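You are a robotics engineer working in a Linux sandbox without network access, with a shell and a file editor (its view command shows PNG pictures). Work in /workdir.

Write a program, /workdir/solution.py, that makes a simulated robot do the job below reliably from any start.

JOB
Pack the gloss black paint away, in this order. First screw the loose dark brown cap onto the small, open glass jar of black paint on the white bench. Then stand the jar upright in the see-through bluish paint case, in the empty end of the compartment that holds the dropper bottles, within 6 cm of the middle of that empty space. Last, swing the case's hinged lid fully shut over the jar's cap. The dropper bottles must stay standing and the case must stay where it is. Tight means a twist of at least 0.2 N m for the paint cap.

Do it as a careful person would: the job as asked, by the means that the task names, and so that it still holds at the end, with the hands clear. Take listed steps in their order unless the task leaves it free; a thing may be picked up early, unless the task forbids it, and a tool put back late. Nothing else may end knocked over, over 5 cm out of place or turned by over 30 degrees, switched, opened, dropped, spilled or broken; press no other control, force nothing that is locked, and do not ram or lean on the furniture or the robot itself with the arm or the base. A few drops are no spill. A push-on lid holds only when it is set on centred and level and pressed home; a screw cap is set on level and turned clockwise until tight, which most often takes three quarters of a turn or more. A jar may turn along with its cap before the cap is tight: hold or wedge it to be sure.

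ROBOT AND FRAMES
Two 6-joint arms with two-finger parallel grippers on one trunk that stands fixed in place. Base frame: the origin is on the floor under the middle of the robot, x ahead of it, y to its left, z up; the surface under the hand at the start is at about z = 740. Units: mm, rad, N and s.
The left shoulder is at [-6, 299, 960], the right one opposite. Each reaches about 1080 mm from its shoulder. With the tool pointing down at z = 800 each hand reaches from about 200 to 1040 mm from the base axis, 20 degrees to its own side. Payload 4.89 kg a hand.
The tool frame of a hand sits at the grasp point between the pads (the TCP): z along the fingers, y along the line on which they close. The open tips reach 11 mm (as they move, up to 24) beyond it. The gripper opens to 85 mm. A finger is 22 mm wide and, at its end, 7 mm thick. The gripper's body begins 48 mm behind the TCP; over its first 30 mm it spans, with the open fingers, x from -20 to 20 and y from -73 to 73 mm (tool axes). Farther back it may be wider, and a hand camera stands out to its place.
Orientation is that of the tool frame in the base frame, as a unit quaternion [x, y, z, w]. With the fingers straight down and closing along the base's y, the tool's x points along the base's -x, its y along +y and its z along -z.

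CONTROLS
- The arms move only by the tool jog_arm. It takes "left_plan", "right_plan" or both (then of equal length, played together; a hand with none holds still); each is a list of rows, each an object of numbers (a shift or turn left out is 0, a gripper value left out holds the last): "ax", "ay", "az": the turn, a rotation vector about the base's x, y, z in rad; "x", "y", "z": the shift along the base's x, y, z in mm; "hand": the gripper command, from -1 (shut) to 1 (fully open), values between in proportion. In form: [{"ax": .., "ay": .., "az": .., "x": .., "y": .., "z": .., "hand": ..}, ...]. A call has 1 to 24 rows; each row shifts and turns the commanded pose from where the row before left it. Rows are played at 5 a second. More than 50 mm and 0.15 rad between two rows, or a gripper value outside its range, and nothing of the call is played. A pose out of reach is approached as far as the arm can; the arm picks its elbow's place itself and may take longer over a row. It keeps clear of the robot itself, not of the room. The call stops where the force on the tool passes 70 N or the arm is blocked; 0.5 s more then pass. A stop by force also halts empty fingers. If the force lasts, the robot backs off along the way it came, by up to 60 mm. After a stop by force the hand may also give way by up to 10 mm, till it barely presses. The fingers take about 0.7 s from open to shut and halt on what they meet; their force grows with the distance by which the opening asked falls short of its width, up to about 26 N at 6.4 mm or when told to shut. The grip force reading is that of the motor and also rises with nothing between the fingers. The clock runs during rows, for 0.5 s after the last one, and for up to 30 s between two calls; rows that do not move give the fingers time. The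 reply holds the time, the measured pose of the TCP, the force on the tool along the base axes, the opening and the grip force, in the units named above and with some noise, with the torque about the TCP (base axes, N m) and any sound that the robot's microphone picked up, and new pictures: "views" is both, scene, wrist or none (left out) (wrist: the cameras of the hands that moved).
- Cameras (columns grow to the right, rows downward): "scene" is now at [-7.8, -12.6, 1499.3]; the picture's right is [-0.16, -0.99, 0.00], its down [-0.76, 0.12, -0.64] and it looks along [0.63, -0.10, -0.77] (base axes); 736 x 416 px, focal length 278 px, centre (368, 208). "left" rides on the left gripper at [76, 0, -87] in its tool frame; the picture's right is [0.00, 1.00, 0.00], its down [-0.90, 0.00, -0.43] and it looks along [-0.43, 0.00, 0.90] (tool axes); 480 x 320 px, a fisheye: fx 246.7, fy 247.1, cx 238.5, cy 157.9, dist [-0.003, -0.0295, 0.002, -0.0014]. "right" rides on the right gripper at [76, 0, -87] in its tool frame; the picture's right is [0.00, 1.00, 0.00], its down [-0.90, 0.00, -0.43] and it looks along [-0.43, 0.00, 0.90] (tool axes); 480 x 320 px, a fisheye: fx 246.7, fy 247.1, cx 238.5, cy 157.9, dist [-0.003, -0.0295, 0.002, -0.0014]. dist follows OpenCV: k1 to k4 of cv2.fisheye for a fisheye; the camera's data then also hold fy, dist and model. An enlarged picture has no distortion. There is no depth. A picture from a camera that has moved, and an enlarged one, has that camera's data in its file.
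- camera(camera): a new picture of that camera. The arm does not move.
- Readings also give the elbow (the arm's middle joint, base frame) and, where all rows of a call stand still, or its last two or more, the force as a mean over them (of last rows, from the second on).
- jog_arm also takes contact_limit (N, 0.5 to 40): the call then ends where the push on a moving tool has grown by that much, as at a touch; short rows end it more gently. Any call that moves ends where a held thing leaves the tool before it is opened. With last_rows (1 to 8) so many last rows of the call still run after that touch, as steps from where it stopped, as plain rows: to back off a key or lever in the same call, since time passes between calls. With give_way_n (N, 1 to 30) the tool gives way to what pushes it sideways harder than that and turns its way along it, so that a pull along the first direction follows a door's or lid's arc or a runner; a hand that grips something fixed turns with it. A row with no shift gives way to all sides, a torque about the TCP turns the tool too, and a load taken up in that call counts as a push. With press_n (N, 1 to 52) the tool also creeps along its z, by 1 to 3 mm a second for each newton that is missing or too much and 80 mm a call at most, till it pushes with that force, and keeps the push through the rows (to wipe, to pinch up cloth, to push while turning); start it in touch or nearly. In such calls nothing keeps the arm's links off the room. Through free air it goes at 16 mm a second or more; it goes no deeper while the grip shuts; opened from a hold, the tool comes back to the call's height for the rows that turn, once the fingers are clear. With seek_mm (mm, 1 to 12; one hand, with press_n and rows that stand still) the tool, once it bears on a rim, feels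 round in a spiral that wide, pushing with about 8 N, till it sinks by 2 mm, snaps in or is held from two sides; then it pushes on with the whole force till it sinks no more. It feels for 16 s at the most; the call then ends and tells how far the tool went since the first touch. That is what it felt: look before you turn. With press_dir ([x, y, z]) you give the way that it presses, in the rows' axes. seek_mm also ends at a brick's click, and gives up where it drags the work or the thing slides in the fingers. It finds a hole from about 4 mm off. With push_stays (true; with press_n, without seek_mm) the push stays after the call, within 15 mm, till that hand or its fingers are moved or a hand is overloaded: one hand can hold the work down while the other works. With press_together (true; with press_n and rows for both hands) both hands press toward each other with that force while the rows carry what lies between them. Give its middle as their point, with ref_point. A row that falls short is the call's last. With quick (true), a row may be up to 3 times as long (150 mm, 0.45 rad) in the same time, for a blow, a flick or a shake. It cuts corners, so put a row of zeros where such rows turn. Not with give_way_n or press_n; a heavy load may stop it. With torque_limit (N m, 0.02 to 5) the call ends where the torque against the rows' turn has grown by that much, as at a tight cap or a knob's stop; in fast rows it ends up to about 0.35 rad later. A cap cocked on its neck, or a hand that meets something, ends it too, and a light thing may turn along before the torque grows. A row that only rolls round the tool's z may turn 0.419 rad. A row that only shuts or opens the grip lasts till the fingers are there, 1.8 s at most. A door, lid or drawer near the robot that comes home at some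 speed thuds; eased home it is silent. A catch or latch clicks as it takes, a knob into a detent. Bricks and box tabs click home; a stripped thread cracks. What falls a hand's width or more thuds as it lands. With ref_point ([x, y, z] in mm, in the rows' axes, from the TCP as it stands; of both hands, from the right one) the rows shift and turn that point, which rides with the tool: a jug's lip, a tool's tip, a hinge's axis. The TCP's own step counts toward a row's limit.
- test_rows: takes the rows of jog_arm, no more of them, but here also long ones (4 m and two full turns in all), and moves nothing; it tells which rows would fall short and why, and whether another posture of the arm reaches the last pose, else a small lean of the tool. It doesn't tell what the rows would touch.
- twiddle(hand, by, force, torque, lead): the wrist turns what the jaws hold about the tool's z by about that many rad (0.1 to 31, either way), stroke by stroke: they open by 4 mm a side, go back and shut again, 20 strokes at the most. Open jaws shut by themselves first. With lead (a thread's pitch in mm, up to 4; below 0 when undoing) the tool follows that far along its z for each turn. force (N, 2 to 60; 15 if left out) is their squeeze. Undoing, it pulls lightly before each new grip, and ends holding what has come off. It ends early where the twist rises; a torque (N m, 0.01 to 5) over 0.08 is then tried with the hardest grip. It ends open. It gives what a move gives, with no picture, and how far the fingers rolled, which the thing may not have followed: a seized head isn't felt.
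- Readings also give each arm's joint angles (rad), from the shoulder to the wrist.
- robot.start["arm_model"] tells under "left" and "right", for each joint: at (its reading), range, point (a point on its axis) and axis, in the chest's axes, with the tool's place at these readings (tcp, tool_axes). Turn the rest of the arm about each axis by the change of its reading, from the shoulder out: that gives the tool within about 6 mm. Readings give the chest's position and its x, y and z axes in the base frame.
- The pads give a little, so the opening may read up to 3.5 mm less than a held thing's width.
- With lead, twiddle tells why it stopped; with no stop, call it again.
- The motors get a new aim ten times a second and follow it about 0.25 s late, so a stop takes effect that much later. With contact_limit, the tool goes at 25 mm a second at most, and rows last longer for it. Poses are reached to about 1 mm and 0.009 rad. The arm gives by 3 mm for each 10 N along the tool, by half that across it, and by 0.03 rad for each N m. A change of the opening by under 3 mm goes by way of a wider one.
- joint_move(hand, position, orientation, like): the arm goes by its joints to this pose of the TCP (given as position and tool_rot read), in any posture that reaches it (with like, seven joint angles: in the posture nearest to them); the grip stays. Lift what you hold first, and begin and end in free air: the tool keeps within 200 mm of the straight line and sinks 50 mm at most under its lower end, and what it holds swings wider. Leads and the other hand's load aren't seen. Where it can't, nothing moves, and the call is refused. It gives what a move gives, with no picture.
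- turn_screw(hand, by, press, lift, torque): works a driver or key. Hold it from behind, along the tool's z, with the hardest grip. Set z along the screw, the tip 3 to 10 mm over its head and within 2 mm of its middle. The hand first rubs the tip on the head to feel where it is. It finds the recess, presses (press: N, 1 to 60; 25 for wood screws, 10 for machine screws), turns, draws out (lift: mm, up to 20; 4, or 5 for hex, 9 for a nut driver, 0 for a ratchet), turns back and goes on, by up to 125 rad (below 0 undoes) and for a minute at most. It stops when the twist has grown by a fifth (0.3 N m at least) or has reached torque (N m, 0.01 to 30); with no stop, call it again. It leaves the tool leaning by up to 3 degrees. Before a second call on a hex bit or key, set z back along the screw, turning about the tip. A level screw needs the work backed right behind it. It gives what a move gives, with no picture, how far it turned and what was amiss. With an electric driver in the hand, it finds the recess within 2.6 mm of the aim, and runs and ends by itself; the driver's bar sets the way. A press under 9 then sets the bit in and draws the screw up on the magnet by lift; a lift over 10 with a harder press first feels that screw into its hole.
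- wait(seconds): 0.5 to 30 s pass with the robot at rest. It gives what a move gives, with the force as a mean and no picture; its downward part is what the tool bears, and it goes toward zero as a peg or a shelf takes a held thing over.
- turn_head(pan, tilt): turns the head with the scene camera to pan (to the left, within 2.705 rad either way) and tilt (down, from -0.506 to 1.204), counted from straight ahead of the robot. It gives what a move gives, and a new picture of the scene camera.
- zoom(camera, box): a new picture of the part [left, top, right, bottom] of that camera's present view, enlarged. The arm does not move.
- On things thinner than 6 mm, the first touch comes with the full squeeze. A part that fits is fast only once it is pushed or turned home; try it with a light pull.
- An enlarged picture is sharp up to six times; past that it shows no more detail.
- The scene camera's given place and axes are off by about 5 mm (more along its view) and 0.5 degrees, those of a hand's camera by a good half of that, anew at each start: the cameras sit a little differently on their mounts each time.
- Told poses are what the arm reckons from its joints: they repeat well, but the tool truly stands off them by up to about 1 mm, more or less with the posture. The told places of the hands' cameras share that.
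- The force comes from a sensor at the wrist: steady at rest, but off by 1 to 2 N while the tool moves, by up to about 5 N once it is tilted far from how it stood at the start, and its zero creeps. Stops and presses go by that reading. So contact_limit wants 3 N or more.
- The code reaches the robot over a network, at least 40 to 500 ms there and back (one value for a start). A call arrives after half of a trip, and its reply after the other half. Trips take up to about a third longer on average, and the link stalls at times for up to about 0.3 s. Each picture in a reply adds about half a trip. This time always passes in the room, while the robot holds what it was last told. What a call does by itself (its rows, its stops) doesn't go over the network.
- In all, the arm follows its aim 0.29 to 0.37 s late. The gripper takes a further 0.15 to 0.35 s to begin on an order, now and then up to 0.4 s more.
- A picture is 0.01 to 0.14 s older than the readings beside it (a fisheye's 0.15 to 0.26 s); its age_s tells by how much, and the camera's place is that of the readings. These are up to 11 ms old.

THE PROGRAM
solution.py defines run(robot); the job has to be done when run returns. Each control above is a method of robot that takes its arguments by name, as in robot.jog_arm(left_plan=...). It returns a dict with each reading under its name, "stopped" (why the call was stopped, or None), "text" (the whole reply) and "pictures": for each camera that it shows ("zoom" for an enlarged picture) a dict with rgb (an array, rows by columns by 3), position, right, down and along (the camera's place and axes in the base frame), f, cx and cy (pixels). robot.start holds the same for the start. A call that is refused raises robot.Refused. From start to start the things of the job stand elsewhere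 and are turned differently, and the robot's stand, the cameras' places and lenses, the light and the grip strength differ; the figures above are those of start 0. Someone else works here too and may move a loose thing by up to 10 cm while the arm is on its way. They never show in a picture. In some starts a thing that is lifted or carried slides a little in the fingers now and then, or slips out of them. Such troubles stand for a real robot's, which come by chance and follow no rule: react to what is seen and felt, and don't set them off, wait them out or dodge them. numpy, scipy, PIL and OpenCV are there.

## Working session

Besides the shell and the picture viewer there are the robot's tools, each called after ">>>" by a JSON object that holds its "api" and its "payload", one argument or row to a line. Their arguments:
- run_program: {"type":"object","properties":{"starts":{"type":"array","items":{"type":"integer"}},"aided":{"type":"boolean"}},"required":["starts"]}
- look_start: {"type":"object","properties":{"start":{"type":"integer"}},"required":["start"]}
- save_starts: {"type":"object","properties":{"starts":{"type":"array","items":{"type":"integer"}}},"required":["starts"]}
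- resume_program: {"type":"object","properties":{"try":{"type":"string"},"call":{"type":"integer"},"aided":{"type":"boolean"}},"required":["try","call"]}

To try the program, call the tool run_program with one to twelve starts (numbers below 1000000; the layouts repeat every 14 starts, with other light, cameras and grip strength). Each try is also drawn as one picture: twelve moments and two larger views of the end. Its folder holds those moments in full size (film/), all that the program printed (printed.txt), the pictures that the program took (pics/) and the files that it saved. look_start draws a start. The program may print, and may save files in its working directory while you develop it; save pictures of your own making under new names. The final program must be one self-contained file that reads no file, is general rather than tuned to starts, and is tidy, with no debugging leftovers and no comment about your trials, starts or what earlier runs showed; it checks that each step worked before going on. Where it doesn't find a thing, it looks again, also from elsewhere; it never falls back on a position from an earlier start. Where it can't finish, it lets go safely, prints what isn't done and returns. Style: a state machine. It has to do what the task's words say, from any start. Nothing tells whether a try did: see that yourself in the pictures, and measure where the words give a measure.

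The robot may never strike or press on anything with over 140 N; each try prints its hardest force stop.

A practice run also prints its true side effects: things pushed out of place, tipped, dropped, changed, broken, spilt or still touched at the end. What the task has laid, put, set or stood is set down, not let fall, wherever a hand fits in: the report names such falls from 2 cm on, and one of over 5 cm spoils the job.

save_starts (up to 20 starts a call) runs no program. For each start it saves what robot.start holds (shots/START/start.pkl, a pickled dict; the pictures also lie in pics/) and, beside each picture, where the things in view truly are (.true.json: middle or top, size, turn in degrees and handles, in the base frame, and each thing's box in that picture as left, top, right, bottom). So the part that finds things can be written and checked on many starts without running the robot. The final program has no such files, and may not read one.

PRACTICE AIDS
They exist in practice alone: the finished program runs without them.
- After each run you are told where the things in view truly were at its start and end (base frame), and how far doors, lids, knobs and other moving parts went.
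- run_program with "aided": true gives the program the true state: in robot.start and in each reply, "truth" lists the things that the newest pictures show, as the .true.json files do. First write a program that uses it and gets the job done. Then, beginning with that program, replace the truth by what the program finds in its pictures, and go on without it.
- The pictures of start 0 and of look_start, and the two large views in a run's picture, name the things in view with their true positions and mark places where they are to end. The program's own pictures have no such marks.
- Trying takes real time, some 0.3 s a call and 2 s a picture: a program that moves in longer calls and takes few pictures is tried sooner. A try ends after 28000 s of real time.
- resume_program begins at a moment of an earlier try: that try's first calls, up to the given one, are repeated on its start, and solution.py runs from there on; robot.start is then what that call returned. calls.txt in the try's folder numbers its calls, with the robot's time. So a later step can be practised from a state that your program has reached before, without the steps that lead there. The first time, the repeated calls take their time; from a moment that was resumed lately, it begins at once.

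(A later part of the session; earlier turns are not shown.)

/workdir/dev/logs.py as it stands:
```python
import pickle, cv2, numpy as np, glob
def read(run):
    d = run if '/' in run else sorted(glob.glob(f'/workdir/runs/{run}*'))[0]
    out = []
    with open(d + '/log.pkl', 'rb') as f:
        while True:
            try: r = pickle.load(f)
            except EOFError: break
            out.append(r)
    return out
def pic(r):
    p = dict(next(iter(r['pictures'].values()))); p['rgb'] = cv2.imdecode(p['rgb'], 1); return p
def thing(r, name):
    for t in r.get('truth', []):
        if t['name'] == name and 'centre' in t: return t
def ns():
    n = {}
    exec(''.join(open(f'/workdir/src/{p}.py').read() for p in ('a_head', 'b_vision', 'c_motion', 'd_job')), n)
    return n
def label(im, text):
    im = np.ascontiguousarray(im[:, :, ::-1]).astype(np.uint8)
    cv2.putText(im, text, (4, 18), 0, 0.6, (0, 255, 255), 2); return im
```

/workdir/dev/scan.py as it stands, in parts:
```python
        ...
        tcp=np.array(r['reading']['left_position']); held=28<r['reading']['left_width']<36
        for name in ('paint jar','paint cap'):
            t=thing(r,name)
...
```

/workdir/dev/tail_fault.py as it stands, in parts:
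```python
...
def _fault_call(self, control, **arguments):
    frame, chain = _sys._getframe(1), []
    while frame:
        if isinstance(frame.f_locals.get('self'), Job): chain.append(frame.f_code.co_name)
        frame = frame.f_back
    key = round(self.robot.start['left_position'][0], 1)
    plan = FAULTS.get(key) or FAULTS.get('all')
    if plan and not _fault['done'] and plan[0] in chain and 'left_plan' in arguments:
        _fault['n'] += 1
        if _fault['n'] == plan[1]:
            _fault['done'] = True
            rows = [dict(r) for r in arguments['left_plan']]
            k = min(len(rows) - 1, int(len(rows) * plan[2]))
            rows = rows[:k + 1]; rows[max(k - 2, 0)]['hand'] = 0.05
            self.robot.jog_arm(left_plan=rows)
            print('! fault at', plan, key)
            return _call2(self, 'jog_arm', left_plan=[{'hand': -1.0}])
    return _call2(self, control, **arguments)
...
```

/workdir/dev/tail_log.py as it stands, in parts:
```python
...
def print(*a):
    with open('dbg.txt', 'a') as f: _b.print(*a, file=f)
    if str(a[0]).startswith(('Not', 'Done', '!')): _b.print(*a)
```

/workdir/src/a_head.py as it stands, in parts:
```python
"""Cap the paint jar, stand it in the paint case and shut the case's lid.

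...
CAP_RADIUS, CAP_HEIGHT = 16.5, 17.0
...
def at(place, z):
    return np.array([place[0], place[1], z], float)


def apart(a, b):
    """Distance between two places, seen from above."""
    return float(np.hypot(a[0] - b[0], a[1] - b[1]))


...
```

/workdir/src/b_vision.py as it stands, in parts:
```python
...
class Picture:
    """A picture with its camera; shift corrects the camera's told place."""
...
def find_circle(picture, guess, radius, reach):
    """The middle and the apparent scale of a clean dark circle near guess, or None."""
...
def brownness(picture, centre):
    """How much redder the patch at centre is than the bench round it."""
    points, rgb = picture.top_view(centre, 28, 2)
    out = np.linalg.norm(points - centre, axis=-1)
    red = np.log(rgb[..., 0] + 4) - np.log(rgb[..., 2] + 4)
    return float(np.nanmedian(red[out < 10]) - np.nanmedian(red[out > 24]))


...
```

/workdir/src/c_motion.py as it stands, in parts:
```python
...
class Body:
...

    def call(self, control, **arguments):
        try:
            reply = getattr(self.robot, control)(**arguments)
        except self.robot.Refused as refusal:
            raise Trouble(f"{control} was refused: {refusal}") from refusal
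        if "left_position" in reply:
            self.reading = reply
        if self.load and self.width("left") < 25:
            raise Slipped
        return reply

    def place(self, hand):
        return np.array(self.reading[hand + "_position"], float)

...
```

View /workdir/runs/015_start1/film.png

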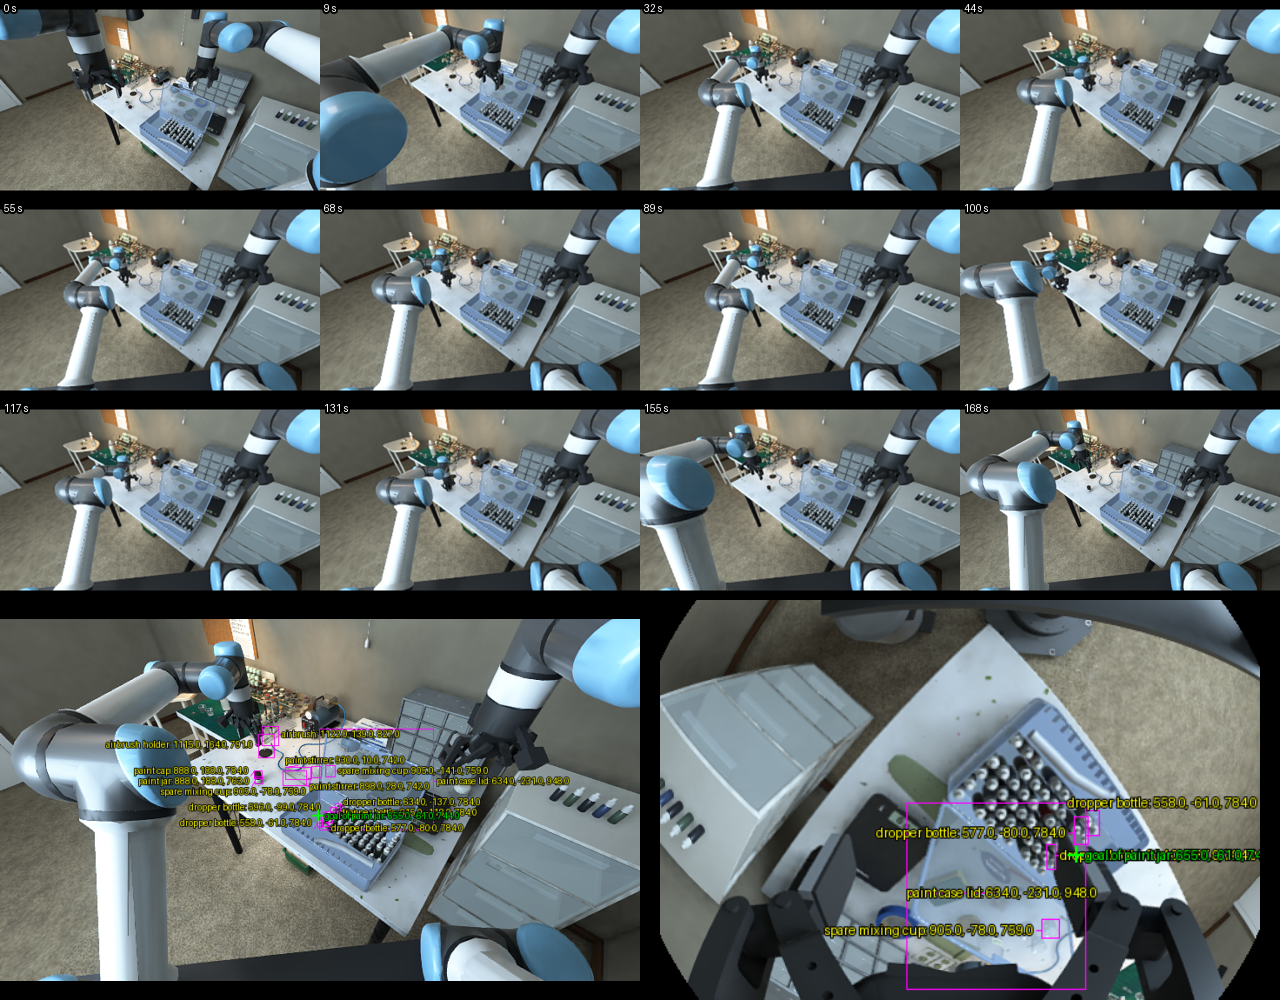

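```bash
cd /workdir; python3 - <<'E'
import sys; sys.path.insert(0,'dev')
from logs import *
L=read('015_start1')
for r in L[36:44]:
    print(r['n'], r['control'], {k:v for k,v in r['arguments'].items() if k!='left_plan'}, len(r['arguments'].get('left_plan',[])))
    print('   ', r['text'][:900].replace('\n',' | '))
    print('   ', thing(r,'paint cap'), thing(r,'paint jar'))
E
for r in runs/015_start{1001,5,13,2,12}; do grep -h -E "touch|err|sunk|stroke|down|twist|press " $r/dbg.txt; echo; done
```

```text
37 jog_arm {} 1
    time: 56.3 | left_position: [945.7, 215.3, 817.3] | left_tool_rot: [-0.379, 0.926, -0.001, 0.0] | left_contact_force: [-0.7, -0.3, -1.0] | left_ft_torque: [0.02, -0.1, -0.01] | left_width: 32.9 | left_grip_force: 38.2 | left_joint angles: [0.079, 1.286, 0.0, 0.335, 1.621, 1.569, 0.855] | left_elbow: [466.1, 380.9, 1078.9] | right_position: [329.8, -329.7, 1200.0] | right_tool_rot: [0.0, 1.0, 0.0, 0.0] | right_contact_force: [-0.2, 0.0, 0.1] | right_ft_torque: [-0.01, -0.02, 0.0] | right_width: 85.1 | right_grip_force: 0.1 | right_joint angles: [-0.168, -0.55, 0.0, 1.81, 1.26, 1.571, -0.169] | right_elbow: [-158.0, -376.0, 1322.0] | left joints allow a turn about the tool's z of: [3.84, -2.094] | chest position: [0.1, -0.1, 959.9] | chest axes: [[1.0, 0.0, 0.0], [0.0, 1.0, 0.0], [0.0, 0.0, 1.0]] | head pan, tilt: [-0.094, 0.798]
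    {'name': 'paint cap', 'centre': [947.0, 215.0, 799.0], 'size': [33.0, 33.0, 17.0], 'yaw': -135.0, 'tilt': 0, 'foot_top_z': [791.0, 808.0]} {'name': 'paint jar', 'centre': [946.0, 215.0, 763.0], 'size': [34.0, 34.0, 47.0], 'yaw': -148.0, 'tilt': 0, 'foot_top_z': [740.0, 787.0]}
38 jog_arm {} 1
    time: 57.4 | left_position: [944.7, 215.4, 816.5] | left_tool_rot: [-0.378, 0.926, -0.001, 0.0] | left_contact_force: [-0.5, 0.1, -0.3] | left_ft_torque: [-0.01, -0.08, 0.02] | left_width: 32.9 | left_grip_force: 38.6 | left_joint angles: [0.079, 1.279, 0.0, 0.351, 1.63, 1.569, 0.853] | left_elbow: [465.1, 380.9, 1082.0] | right_position: [329.7, -329.8, 1200.0] | right_tool_rot: [0.0, 1.0, 0.0, 0.0] | right_contact_force: [-0.2, 0.0, 0.3] | right_ft_torque: [0.0, -0.04, -0.01] | right_width: 85.1 | right_grip_force: 0.0 | right_joint angles: [-0.169, -0.55, 0.0, 1.81, 1.26, 1.571, -0.169] | right_elbow: [-158.0, -376.0, 1322.0] | left joints allow a turn about the tool's z of: [3.84, -2.094] | chest position: [0.1, -0.1, 959.9] | chest axes: [[1.0, 0.0, 0.0], [0.0, 1.0, 0.0], [0.0, 0.0, 1.0]] | head pan, tilt: [-0.094, 0.798]
    {'name': 'paint cap', 'centre': [946.0, 216.0, 799.0], 'size': [33.0, 33.0, 17.0], 'yaw': -135.0, 'tilt': 0, 'foot_top_z': [790.0, 807.0]} {'name': 'paint jar', 'centre': [946.0, 215.0, 763.0], 'size': [34.0, 34.0, 47.0], 'yaw': -148.0, 'tilt': 0, 'foot_top_z': [740.0, 787.0]}
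39 jog_arm {} 1
    time: 58.4 | left_position: [944.7, 215.3, 816.2] | left_tool_rot: [-0.383, 0.924, -0.001, 0.0] | left_contact_force: [-0.8, -0.5, 0.0] | left_ft_torque: [0.08, -0.12, 0.0] | left_width: 32.9 | left_grip_force: 38.7 | left_joint angles: [0.079, 1.279, 0.0, 0.351, 1.63, 1.569, 0.862] | left_elbow: [465.1, 380.9, 1082.0] | right_position: [329.7, -329.8, 1200.0] | right_tool_rot: [0.0, 1.0, 0.0, 0.0] | right_contact_force: [-0.3, -0.2, 0.1] | right_ft_torque: [0.02, -0.05, -0.01] | right_width: 85.1 | right_grip_force: 0.1 | right_joint angles: [-0.168, -0.55, 0.0, 1.81, 1.26, 1.571, -0.169] | right_elbow: [-158.0, -376.0, 1322.0] | left joints allow a turn about the tool's z of: [3.84, -2.094] | chest position: [0.1, -0.1, 959.9] | chest axes: [[1.0, 0.0, 0.0], [0.0, 1.0, 0.0], [0.0, 0.0, 1.0]] | head pan, tilt: [-0.094, 0.798]
    {'name': 'paint cap', 'centre': [946.0, 216.0, 798.0], 'size': [33.0, 33.0, 17.0], 'yaw': -134.0, 'tilt': 0, 'foot_top_z': [790.0, 807.0]} {'name': 'paint jar', 'centre': [946.0, 215.0, 763.0], 'size': [34.0, 34.0, 47.0], 'yaw': -148.0, 'tilt': 0, 'foot_top_z': [740.0, 787.0]}
40 camera {'camera': 'left'} 0
    taken
    {'name': 'paint cap', 'centre': [946.0, 216.0, 798.0], 'size': [33.0, 33.0, 17.0], 'yaw': -134.0, 'tilt': 0, 'foot_top_z': [790.0, 807.0]} {'name': 'paint jar', 'centre': [946.0, 215.0, 763.0], 'size': [34.0, 34.0, 47.0], 'yaw': -148.0, 'tilt': 0, 'foot_top_z': [740.0, 787.0]}
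41 jog_arm {'contact_limit': 4} 10
    time: 61.5 | left_position: [945.4, 214.7, 798.0] | left_tool_rot: [-0.382, 0.924, -0.001, -0.002] | left_contact_force: [-0.4, -0.1, -0.8] | left_ft_torque: [0.01, -0.05, 0.03] | left_width: 32.9 | left_grip_force: 38.7 | left_joint angles: [0.079, 1.293, 0.0, 0.37, 1.662, 1.569, 0.864] | left_elbow: [467.1, 381.0, 1076.1] | right_position: [329.7, -329.8, 1200.0] | right_tool_rot: [0.0, 1.0, 0.0, 0.0] | right_contact_force: [-0.4, -0.4, 0.0] | right_ft_torque: [0.06, -0.04, -0.01] | right_width: 85.1 | right_grip_force: 0.1 | right_joint angles: [-0.168, -0.55, 0.0, 1.81, 1.26, 1.571, -0.169] | right_elbow: [-158.0, -376.0, 1322.0] | left joints allow a turn about the tool's z of: [3.84, -2.094] | chest position: [0.1, -0.1, 959.9] | chest axes: [[1.0, 0.0, 0.0], [0.0, 1.0, 0.0], [0.0, 0.0, 1.0]] | head pan, tilt: [-0.094, 0.798]
    {'name': 'paint cap', 'centre': [946.0, 215.0, 785.0], 'size': [33.0, 33.0, 17.0], 'yaw': -135.0, 'tilt': 0, 'foot_top_z': [776.0, 793.0]} {'name': 'paint jar', 'centre': [946.0, 215.0, 763.0], 'size': [34.0, 34.0, 47.0], 'yaw': -148.0, 'tilt': 0, 'foot_top_z': [740.0, 787.0]}
42 jog_arm {} 3
    time: 63.0 | left_position: [945.6, 214.8, 824.7] | left_tool_rot: [-0.382, 0.924, -0.001, -0.002] | left_contact_force: [0.0, 0.6, -1.1] | left_ft_torque: [-0.08, 0.0, 0.02] | left_width: 32.9 | left_grip_force: 39.0 | left_joint angles: [0.079, 1.283, 0.0, 0.323, 1.604, 1.569, 0.864] | left_elbow: [466.0, 380.9, 1081.0] | right_position: [329.8, -329.8, 1200.0] | right_tool_rot: [0.0, 1.0, 0.0, 0.0] | right_contact_force: [-0.3, -0.2, 0.1] | right_ft_torque: [0.01, -0.04, -0.01] | right_width: 85.1 | right_grip_force: 0.1 | right_joint angles: [-0.168, -0.55, 0.0, 1.81, 1.26, 1.571, -0.169] | right_elbow: [-158.0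, -376.0, 1322.0] | left joints allow a turn about the tool's z of: [3.84, -2.094] | chest position: [0.2, -0.1, 959.9] | chest axes: [[1.0, 0.0, -0.0001], [0.0, 1.0, 0.0], [0.0001, 0.0, 1.0]] | head pan, tilt: [-0.094, 0.798]
    {'name': 'paint cap', 'centre': [946.0, 215.0, 811.0], 'size': [33.0, 33.0, 17.0], 'yaw': -135.0, 'tilt': 0, 'foot_top_z': [803.0, 820.0]} {'name': 'paint jar', 'centre': [946.0, 215.0, 790.0], 'size': [34.0, 34.0, 47.0], 'yaw': -148.0, 'tilt': 0, 'foot_top_z': [767.0, 813.0]}
43 jog_arm {} 7
    time: 65.2 | left_position: [965.0, 288.5, 825.3] | left_tool_rot: [-0.607, 0.795, 0.002, 0.001] | left_contact_force: [-0.8, 0.4, -1.4] | left_mean force: [-0.54, 0.08, -0.88] | left_ft_torque: [-0.07, -0.13, 0.03] | left_width: 32.9 | left_grip_force: 38.5 | left_joint angles: [-0.002, 1.335, 0.0, 0.216, 1.55, 1.574, 1.302] | left_elbow: [472.9, 414.1, 1059.0] | right_position: [329.7, -329.8, 1200.0] | right_tool_rot: [0.0, 1.0, 0.0, 0.0] | right_contact_force: [-0.3, 0.0, 0.5] | right_mean force: [-0.24, 0.07, 0.3] | right_ft_torque: [0.0, -0.04, 0.01] | right_width: 85.1 | right_grip_force: 0.1 | right_joint angles: [-0.168, -0.55, 0.0, 1.81, 1.26, 1.571, -0.169] | right_elbow: [-158.0, -376.0, 1322.0] | left joints allow a turn about the tool's z of: [4.363, -1.745] | chest position: [0.1, -0.1, 959.9] | chest axes: [[1.0, 0.0, 0.0], [0.0, 1.0, 0.0], [0.0, 0.0, 1.0]] | head pan, tilt: [-0.094, 0.798]
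    {'name': 'paint cap', 'centre': [966.0, 289.0, 812.0], 'size': [33.0, 33.0, 17.0], 'yaw': -105.0, 'tilt': 0, 'foot_top_z': [803.0, 820.0]} {'name': 'paint jar', 'centre': [966.0, 289.0, 791.0], 'size': [34.0, 34.0, 47.0], 'yaw': -119.0, 'tilt': 0, 'foot_top_z': [767.0, 814.0]}
44 camera {'camera': 'left'} 0
    taken
    {'name': 'paint cap', 'centre': [966.0, 289.0, 812.0], 'size': [33.0, 33.0, 17.0], 'yaw': -105.0, 'tilt': 0, 'foot_top_z': [803.0, 820.0]} {'name': 'paint jar', 'centre': [966.0, 289.0, 791.0], 'size': [34.0, 34.0, 47.0], 'yaw': -119.0, 'tilt': 0, 'foot_top_z': [767.0, 814.0]}
  err [-0.43  0.24  2.8 ]
  touch True [  0.27   0.04 -11.3 ] 32.9
  stroke 3.14 None [379.7 614.9 800.2] [0.04, -0.04, 0.04] 32.9
  stroke 3.14 None [380.7 615.4 798.7] [0.01, -0.07, 0.08] 32.9
  sunk 3.4
  twist 0.31 0.26 [0.04, -0.02, -0.22] 32.9 33.2
  down [459.9 417.  802.8] 0.7
  press True 1.1 None

  err [0.19 0.04 3.4 ]
  touch True [  0.09   0.24 -11.  ] 32.8
  stroke 1.22 None [637.2  98.9 801.9] [0.19, 0.09, 0.03] 32.8
  stroke 1.22 None [637.4  98.9 801.4] [0.06, 0.05, 0.04] 32.8
  stroke 1.22 None [637.5  98.5 800.8] [0.06, 0.08, 0.02] 32.8
  stroke 1.22 None [638.   98.7 799.9] [0.06, 0.11, 0.06] 32.8
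  stroke 1.22 None [638.9  98.  799.4] [0.07, 0.04, 0.06] 32.8
  sunk 3.4
  twist 0.3 0.26 [0.09, -0.02, -0.21] 32.8 33.2
  down [654.3 -65.9 803.5] 0.0
  press True -0.2 None

  err [ 0.16 -0.15  2.7 ]
  touch True [  0.66   0.25 -10.9 ] 32.5
  stroke 1.05 None [456.3 466.7 801.9] [0.07, 0.02, 0.07] 32.5
  stroke 1.05 None [456.8 467.1 801.1] [0.01, 0.06, 0.06] 32.9
  stroke 1.05 None [457.1 467.3 799.7] [-0.11, 0.08, 0.02] 32.9
  stroke 1.05 None [457.7 467.4 799.3] [0.04, 0.04, 0.04] 32.5
  stroke 1.05 None [458.8 467.8 798.9] [0.08, -0.11, 0.06] 33.2
  stroke 1.05 None [459.4 468.2 798.8] [0.01, -0.13, 0.07] 32.9
  sunk 3.9
  twist 0.3 0.21 [-0.09, 0.03, -0.02] 32.9 33.2
  down [508.7 363.1 802.8] 0.7
  press True 0.9 None

  down [925.3 218.8 763.6] 2.9
  err [0.   0.28 2.9 ]
  touch True [  0.1   -0.12 -10.7 ] 32.8
  stroke 3.14 None [831.4 337.8 801. ] [0.03, 0.17, 0.04] 32.8
  stroke 3.14 None [831.4 337.3 799.6] [-0.05, 0.13, 0.05] 32.8
  sunk 3.3
  twist 0.3 0.27 [0.09, -0.04, -0.23] 32.8 33.3
  down [690.3 -29.9 803.4] 0.1
  press True 0.7 None

  err [ 0.31 -0.02  3.2 ]
  touch True [ -0.09   0.08 -11.2 ] 32.5
  stroke 1.4 None [709.5  31.8 801.4] [-0.06, 0.03, 0.04] 32.5
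  stroke 1.4 None [710.3  31.8 800.7] [0.0, 0.06, 0.03] 32.9
  stroke 1.4 None [710.8  31.5 799. ] [0.0, 0.05, 0.02] 33.2
  stroke 1.4 None [711.4  31.  798.7] [0.07, 0.01, 0.06] 32.9
  stroke 1.4 None [712.6  30.6 798.2] [-0.01, 0.01, 0.06] 32.9
  sunk 4.0
  twist 0.31 0.28 [0.02, 0.08, -0.24] 32.9 33.2
  down [655.8 -64.4 802.1] 1.4
  press True 0.4 None
```

```bash
cd /workdir; cat > dev/t_height.py <<'E'
import sys,re,glob; sys.path.insert(0,'dev')
from logs import *
N=ns(); globals().update(N)
from scipy.spatial.transform import Rotation
for d in sorted(glob.glob('runs/01[345]*')):
    try: L=read(d); txt=open(d+'/dbg.txt').read()
    except Exception as e: continue
    m=re.search(r'shift \[(.*?)\]',txt)
    if not m: continue
    shift=np.array([float(x) for x in m.group(1).split()])
    for r in L:
        if r['control']!='zoom': continue
        cap=thing(r,'paint cap')
        st=r['chain'][1] if r['chain'][0]=='run' else r['chain'][0]
        if st in('calibrate','set_cap') or not cap: continue
        ax=Rotation.from_quat(r['reading']['left_tool_rot']).as_matrix()
        p=Picture(pic(r),ax@shift)
        c=np.array(cap['centre']); true=c[2]+8.5
        floor=744 if st=='stand_jar' else 740
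        out=[]
        for lev in (64,51.5,17):
            g=at(c+[3,2,0],floor+lev-1)
            s=find_circle(p,g,CAP_RADIUS-0.3,22)
            if s: out.append((lev, round(float(p.place[2]-(p.place[2]-g[2])/s[1]+1-true),1), round(apart(s[0],c),1), round(brownness(p,s[0]),2)))
        print(d[5:],st,true-floor,out)
E
python3 dev/t_height.py
```

```text
013_start101 measure_jar 16.5 []
013_start101 measure_jar 16.5 []
013_start101 take_cap 16.5 [(17, 0.9, 0.7, 0.42)]
013_start101 tighten 184.5 []
013_start101 stand_jar 50.5 [(64, 0.7, 0.6, 0.62), (51.5, 0.7, 0.6, 0.62)]
013_start202 measure_jar 16.5 []
013_start202 measure_jar 16.5 []
013_start202 take_cap 16.5 [(17, 1.0, 0.2, 0.45)]
013_start202 take_cap 16.5 [(17, 0.9, 0.4, 0.45)]
013_start202 tighten 183.5 []
013_start202 stand_jar 50.5 [(51.5, 0.3, 1.6, 0.64)]
013_start303 measure_jar 16.5 []
013_start303 measure_jar 16.5 []
013_start303 take_cap 16.5 [(17, 0.6, 0.7, 0.44)]
013_start303 tighten 185.5 []
013_start303 stand_jar 50.5 [(51.5, 0.5, 1.5, 0.64)]
013_start404 measure_jar 16.5 []
013_start404 measure_jar 16.5 []
013_start404 take_cap 16.5 [(17, 1.2, 1.1, 0.43)]
013_start404 tighten 184.5 []
013_start404 stand_jar 50.5 [(64, 0.8, 1.4, 0.61), (51.5, 0.8, 1.4, 0.6)]
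013_start505 measure_jar 16.5 []
013_start505 measure_jar 16.5 []
013_start505 take_cap 16.5 [(17, 1.1, 0.6, 0.43)]
013_start505 tighten 183.5 []
013_start505 stand_jar 50.5 [(64, 1.1, 1.4, 0.65), (51.5, 1.1, 1.4, 0.65)]
013_start606 measure_jar 16.5 []
013_start606 measure_jar 16.5 []
013_start606 take_cap 16.5 [(17, 1.2, 0.7, 0.46)]
013_start606 tighten 182.5 []
013_start606 stand_jar 50.5 [(64, 1.1, 0.9, 0.67), (51.5, 1.1, 0.9, 0.67)]
013_start707 measure_jar 16.5 []
013_start707 measure_jar 16.5 []
013_start707 take_cap 16.5 [(17, 0.9, 0.8, 0.42)]
013_start707 tighten 184.5 []
013_start707 stand_jar 50.5 [(64, 0.6, 0.8, 0.61), (51.5, 0.6, 0.8, 0.61)]
013_start808 measure_jar 16.5 []
013_start808 measure_jar 16.5 []
013_start808 take_cap 16.5 [(17, 1.4, 1.3, 0.47)]
013_start808 tighten 184.5 []
013_start808 stand_jar 50.5 [(64, 1.0, 0.4, 0.66), (51.5, 1.0, 0.4, 0.65)]
014_start1002 measure_jar 16.5 []
014_start1002 measure_jar 16.5 []
014_start1002 take_cap 16.5 [(17, 1.4, 0.2, 0.47)]
014_start1002 tighten 183.5 []
014_start1002 stand_jar 50.5 [(64, 0.7, 1.6, 0.67), (51.5, 0.7, 1.6, 0.67)]
014_start1003 measure_jar 16.5 []
014_start1003 measure_jar 16.5 []
014_start1003 take_cap 16.5 [(17, 0.9, 1.3, 0.47)]
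014_start1003 tighten 183.5 []
014_start1003 stand_jar 50.5 [(51.5, 0.5, 0.6, 0.67)]
014_start1004 measure_jar 16.5 []
014_start1004 measure_jar 16.5 []
014_start1004 take_cap 16.5 [(17, 1.3, 0.6, 0.45)]
014_start1004 tighten 184.5 []
014_start1004 stand_jar 50.5 [(51.5, 0.6, 1.5, 0.64)]
014_start1005 measure_jar 16.5 []
014_start1005 measure_jar 16.5 []
014_start1005 take_cap 16.5 [(17, 1.2, 0.7, 0.44)]
014_start1005 tighten 183.5 []
014_start1005 stand_jar 50.5 [(64, 0.4, 0.6, 0.65), (51.5, 0.3, 0.6, 0.63)]
014_start1006 measure_jar 16.5 []
014_start1006 measure_jar 16.5 []
014_start1006 take_cap 16.5 [(17, 1.2, 0.9, 0.41)]
014_start1006 tighten 185.5 []
014_start1006 stand_jar 50.5 [(51.5, 0.6, 1.4, 0.6)]
014_start1007 measure_jar 16.5 []
014_start1007 take_cap 16.5 [(17, 0.5, 0.6, 0.44)]
014_start1007 tighten 184.5 []
014_start1007 stand_jar 50.5 [(51.5, 0.3, 0.7, 0.63)]
014_start1008 measure_jar 16.5 []
014_start1008 measure_jar 16.5 []
014_start1008 take_cap 16.5 [(17, 0.9, 0.7, 0.45)]
014_start1008 tighten 182.5 []
014_start1008 stand_jar 50.5 [(51.5, 0.5, 1.1, 0.64)]
014_start1009 measure_jar 16.5 []
014_start1009 measure_jar 16.5 []
014_start1009 take_cap 16.5 [(17, 1.1, 0.5, 0.45)]
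014_start1009 take_cap 16.5 [(17, 1.5, 1.2, 0.44)]
014_start1009 tighten 185.5 []
014_start1009 stand_jar 50.5 [(64, 0.8, 0.4, 0.65), (51.5, 0.8, 0.4, 0.64)]
014_start1010 measure_jar 16.5 []
014_start1010 measure_jar 16.5 []
014_start1010 take_cap 16.5 [(17, 1.0, 0.5, 0.45)]
014_start1010 tighten 183.5 []
014_start1010 stand_jar 50.5 [(51.5, 0.5, 0.7, 0.62)]
014_start1011 measure_jar 16.5 []
014_start1011 measure_jar 16.5 []
014_start1011 take_cap 16.5 [(17, 1.2, 0.6, 0.44)]
014_start1011 take_cap 16.5 [(17, 1.1, 0.8, 0.43)]
014_start1011 tighten 183.5 []
014_start1011 stand_jar 50.5 [(51.5, 0.4, 1.2, 0.63)]
014_start1012 measure_jar 16.5 []
014_start1012 measure_jar 16.5 []
014_start1012 take_cap 16.5 [(17, 1.2, 1.1, 0.48)]
014_start1012 tighten 184.5 []
014_start1012 stand_jar 50.5 [(64, 1.0, 1.0, 0.67), (51.5, 1.0, 1.0, 0.67)]
015_start1 take_cap 16.5 [(17, 0.8, 0.8, 0.42)]
015_start1 take_cap 52.5 [(51.5, 0.5, 0.4, 0.44), (17, -42.4, 0.8, 0.43)]
015_start1 take_cap 52.5 [(51.5, 0.8, 0.2, 0.38)]
015_start1 take_cap 52.5 [(51.5, 0.5, 0.9, 0.43)]
015_start1 take_cap 52.5 [(51.5, 0.5, 0.6, 0.43)]
015_start1 take_cap 52.5 [(51.5, 0.6, 0.5, 0.39)]
015_start1001 take_cap 16.5 [(17, 1.5, 1.3, 0.46)]
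015_start1001 stand_jar 50.5 [(64, 1.3, 1.3, 0.65), (51.5, 1.2, 1.3, 0.64)]
015_start12 take_cap 16.5 [(17, 1.2, 0.5, 0.44)]
015_start12 stand_jar 50.5 [(64, 1.1, 0.4, 0.64), (51.5, 1.1, 0.4, 0.64)]
015_start13 take_cap 16.5 [(17, 1.4, 0.6, 0.46)]
015_start13 stand_jar 50.5 [(64, 0.6, 0.3, 0.66), (51.5, 0.6, 0.3, 0.66)]
015_start2 take_cap 16.5 [(17, 1.2, 0.6, 0.46)]
015_start2 take_cap 16.5 [(17, 1.1, 1.5, 0.45)]
015_start2 stand_jar 50.5 [(51.5, 0.7, 0.6, 0.66)]
015_start5 take_cap 16.5 [(17, 1.1, 1.2, 0.44)]
015_start5 stand_jar 50.5 [(51.5, 0.3, 1.6, 0.65)]
```

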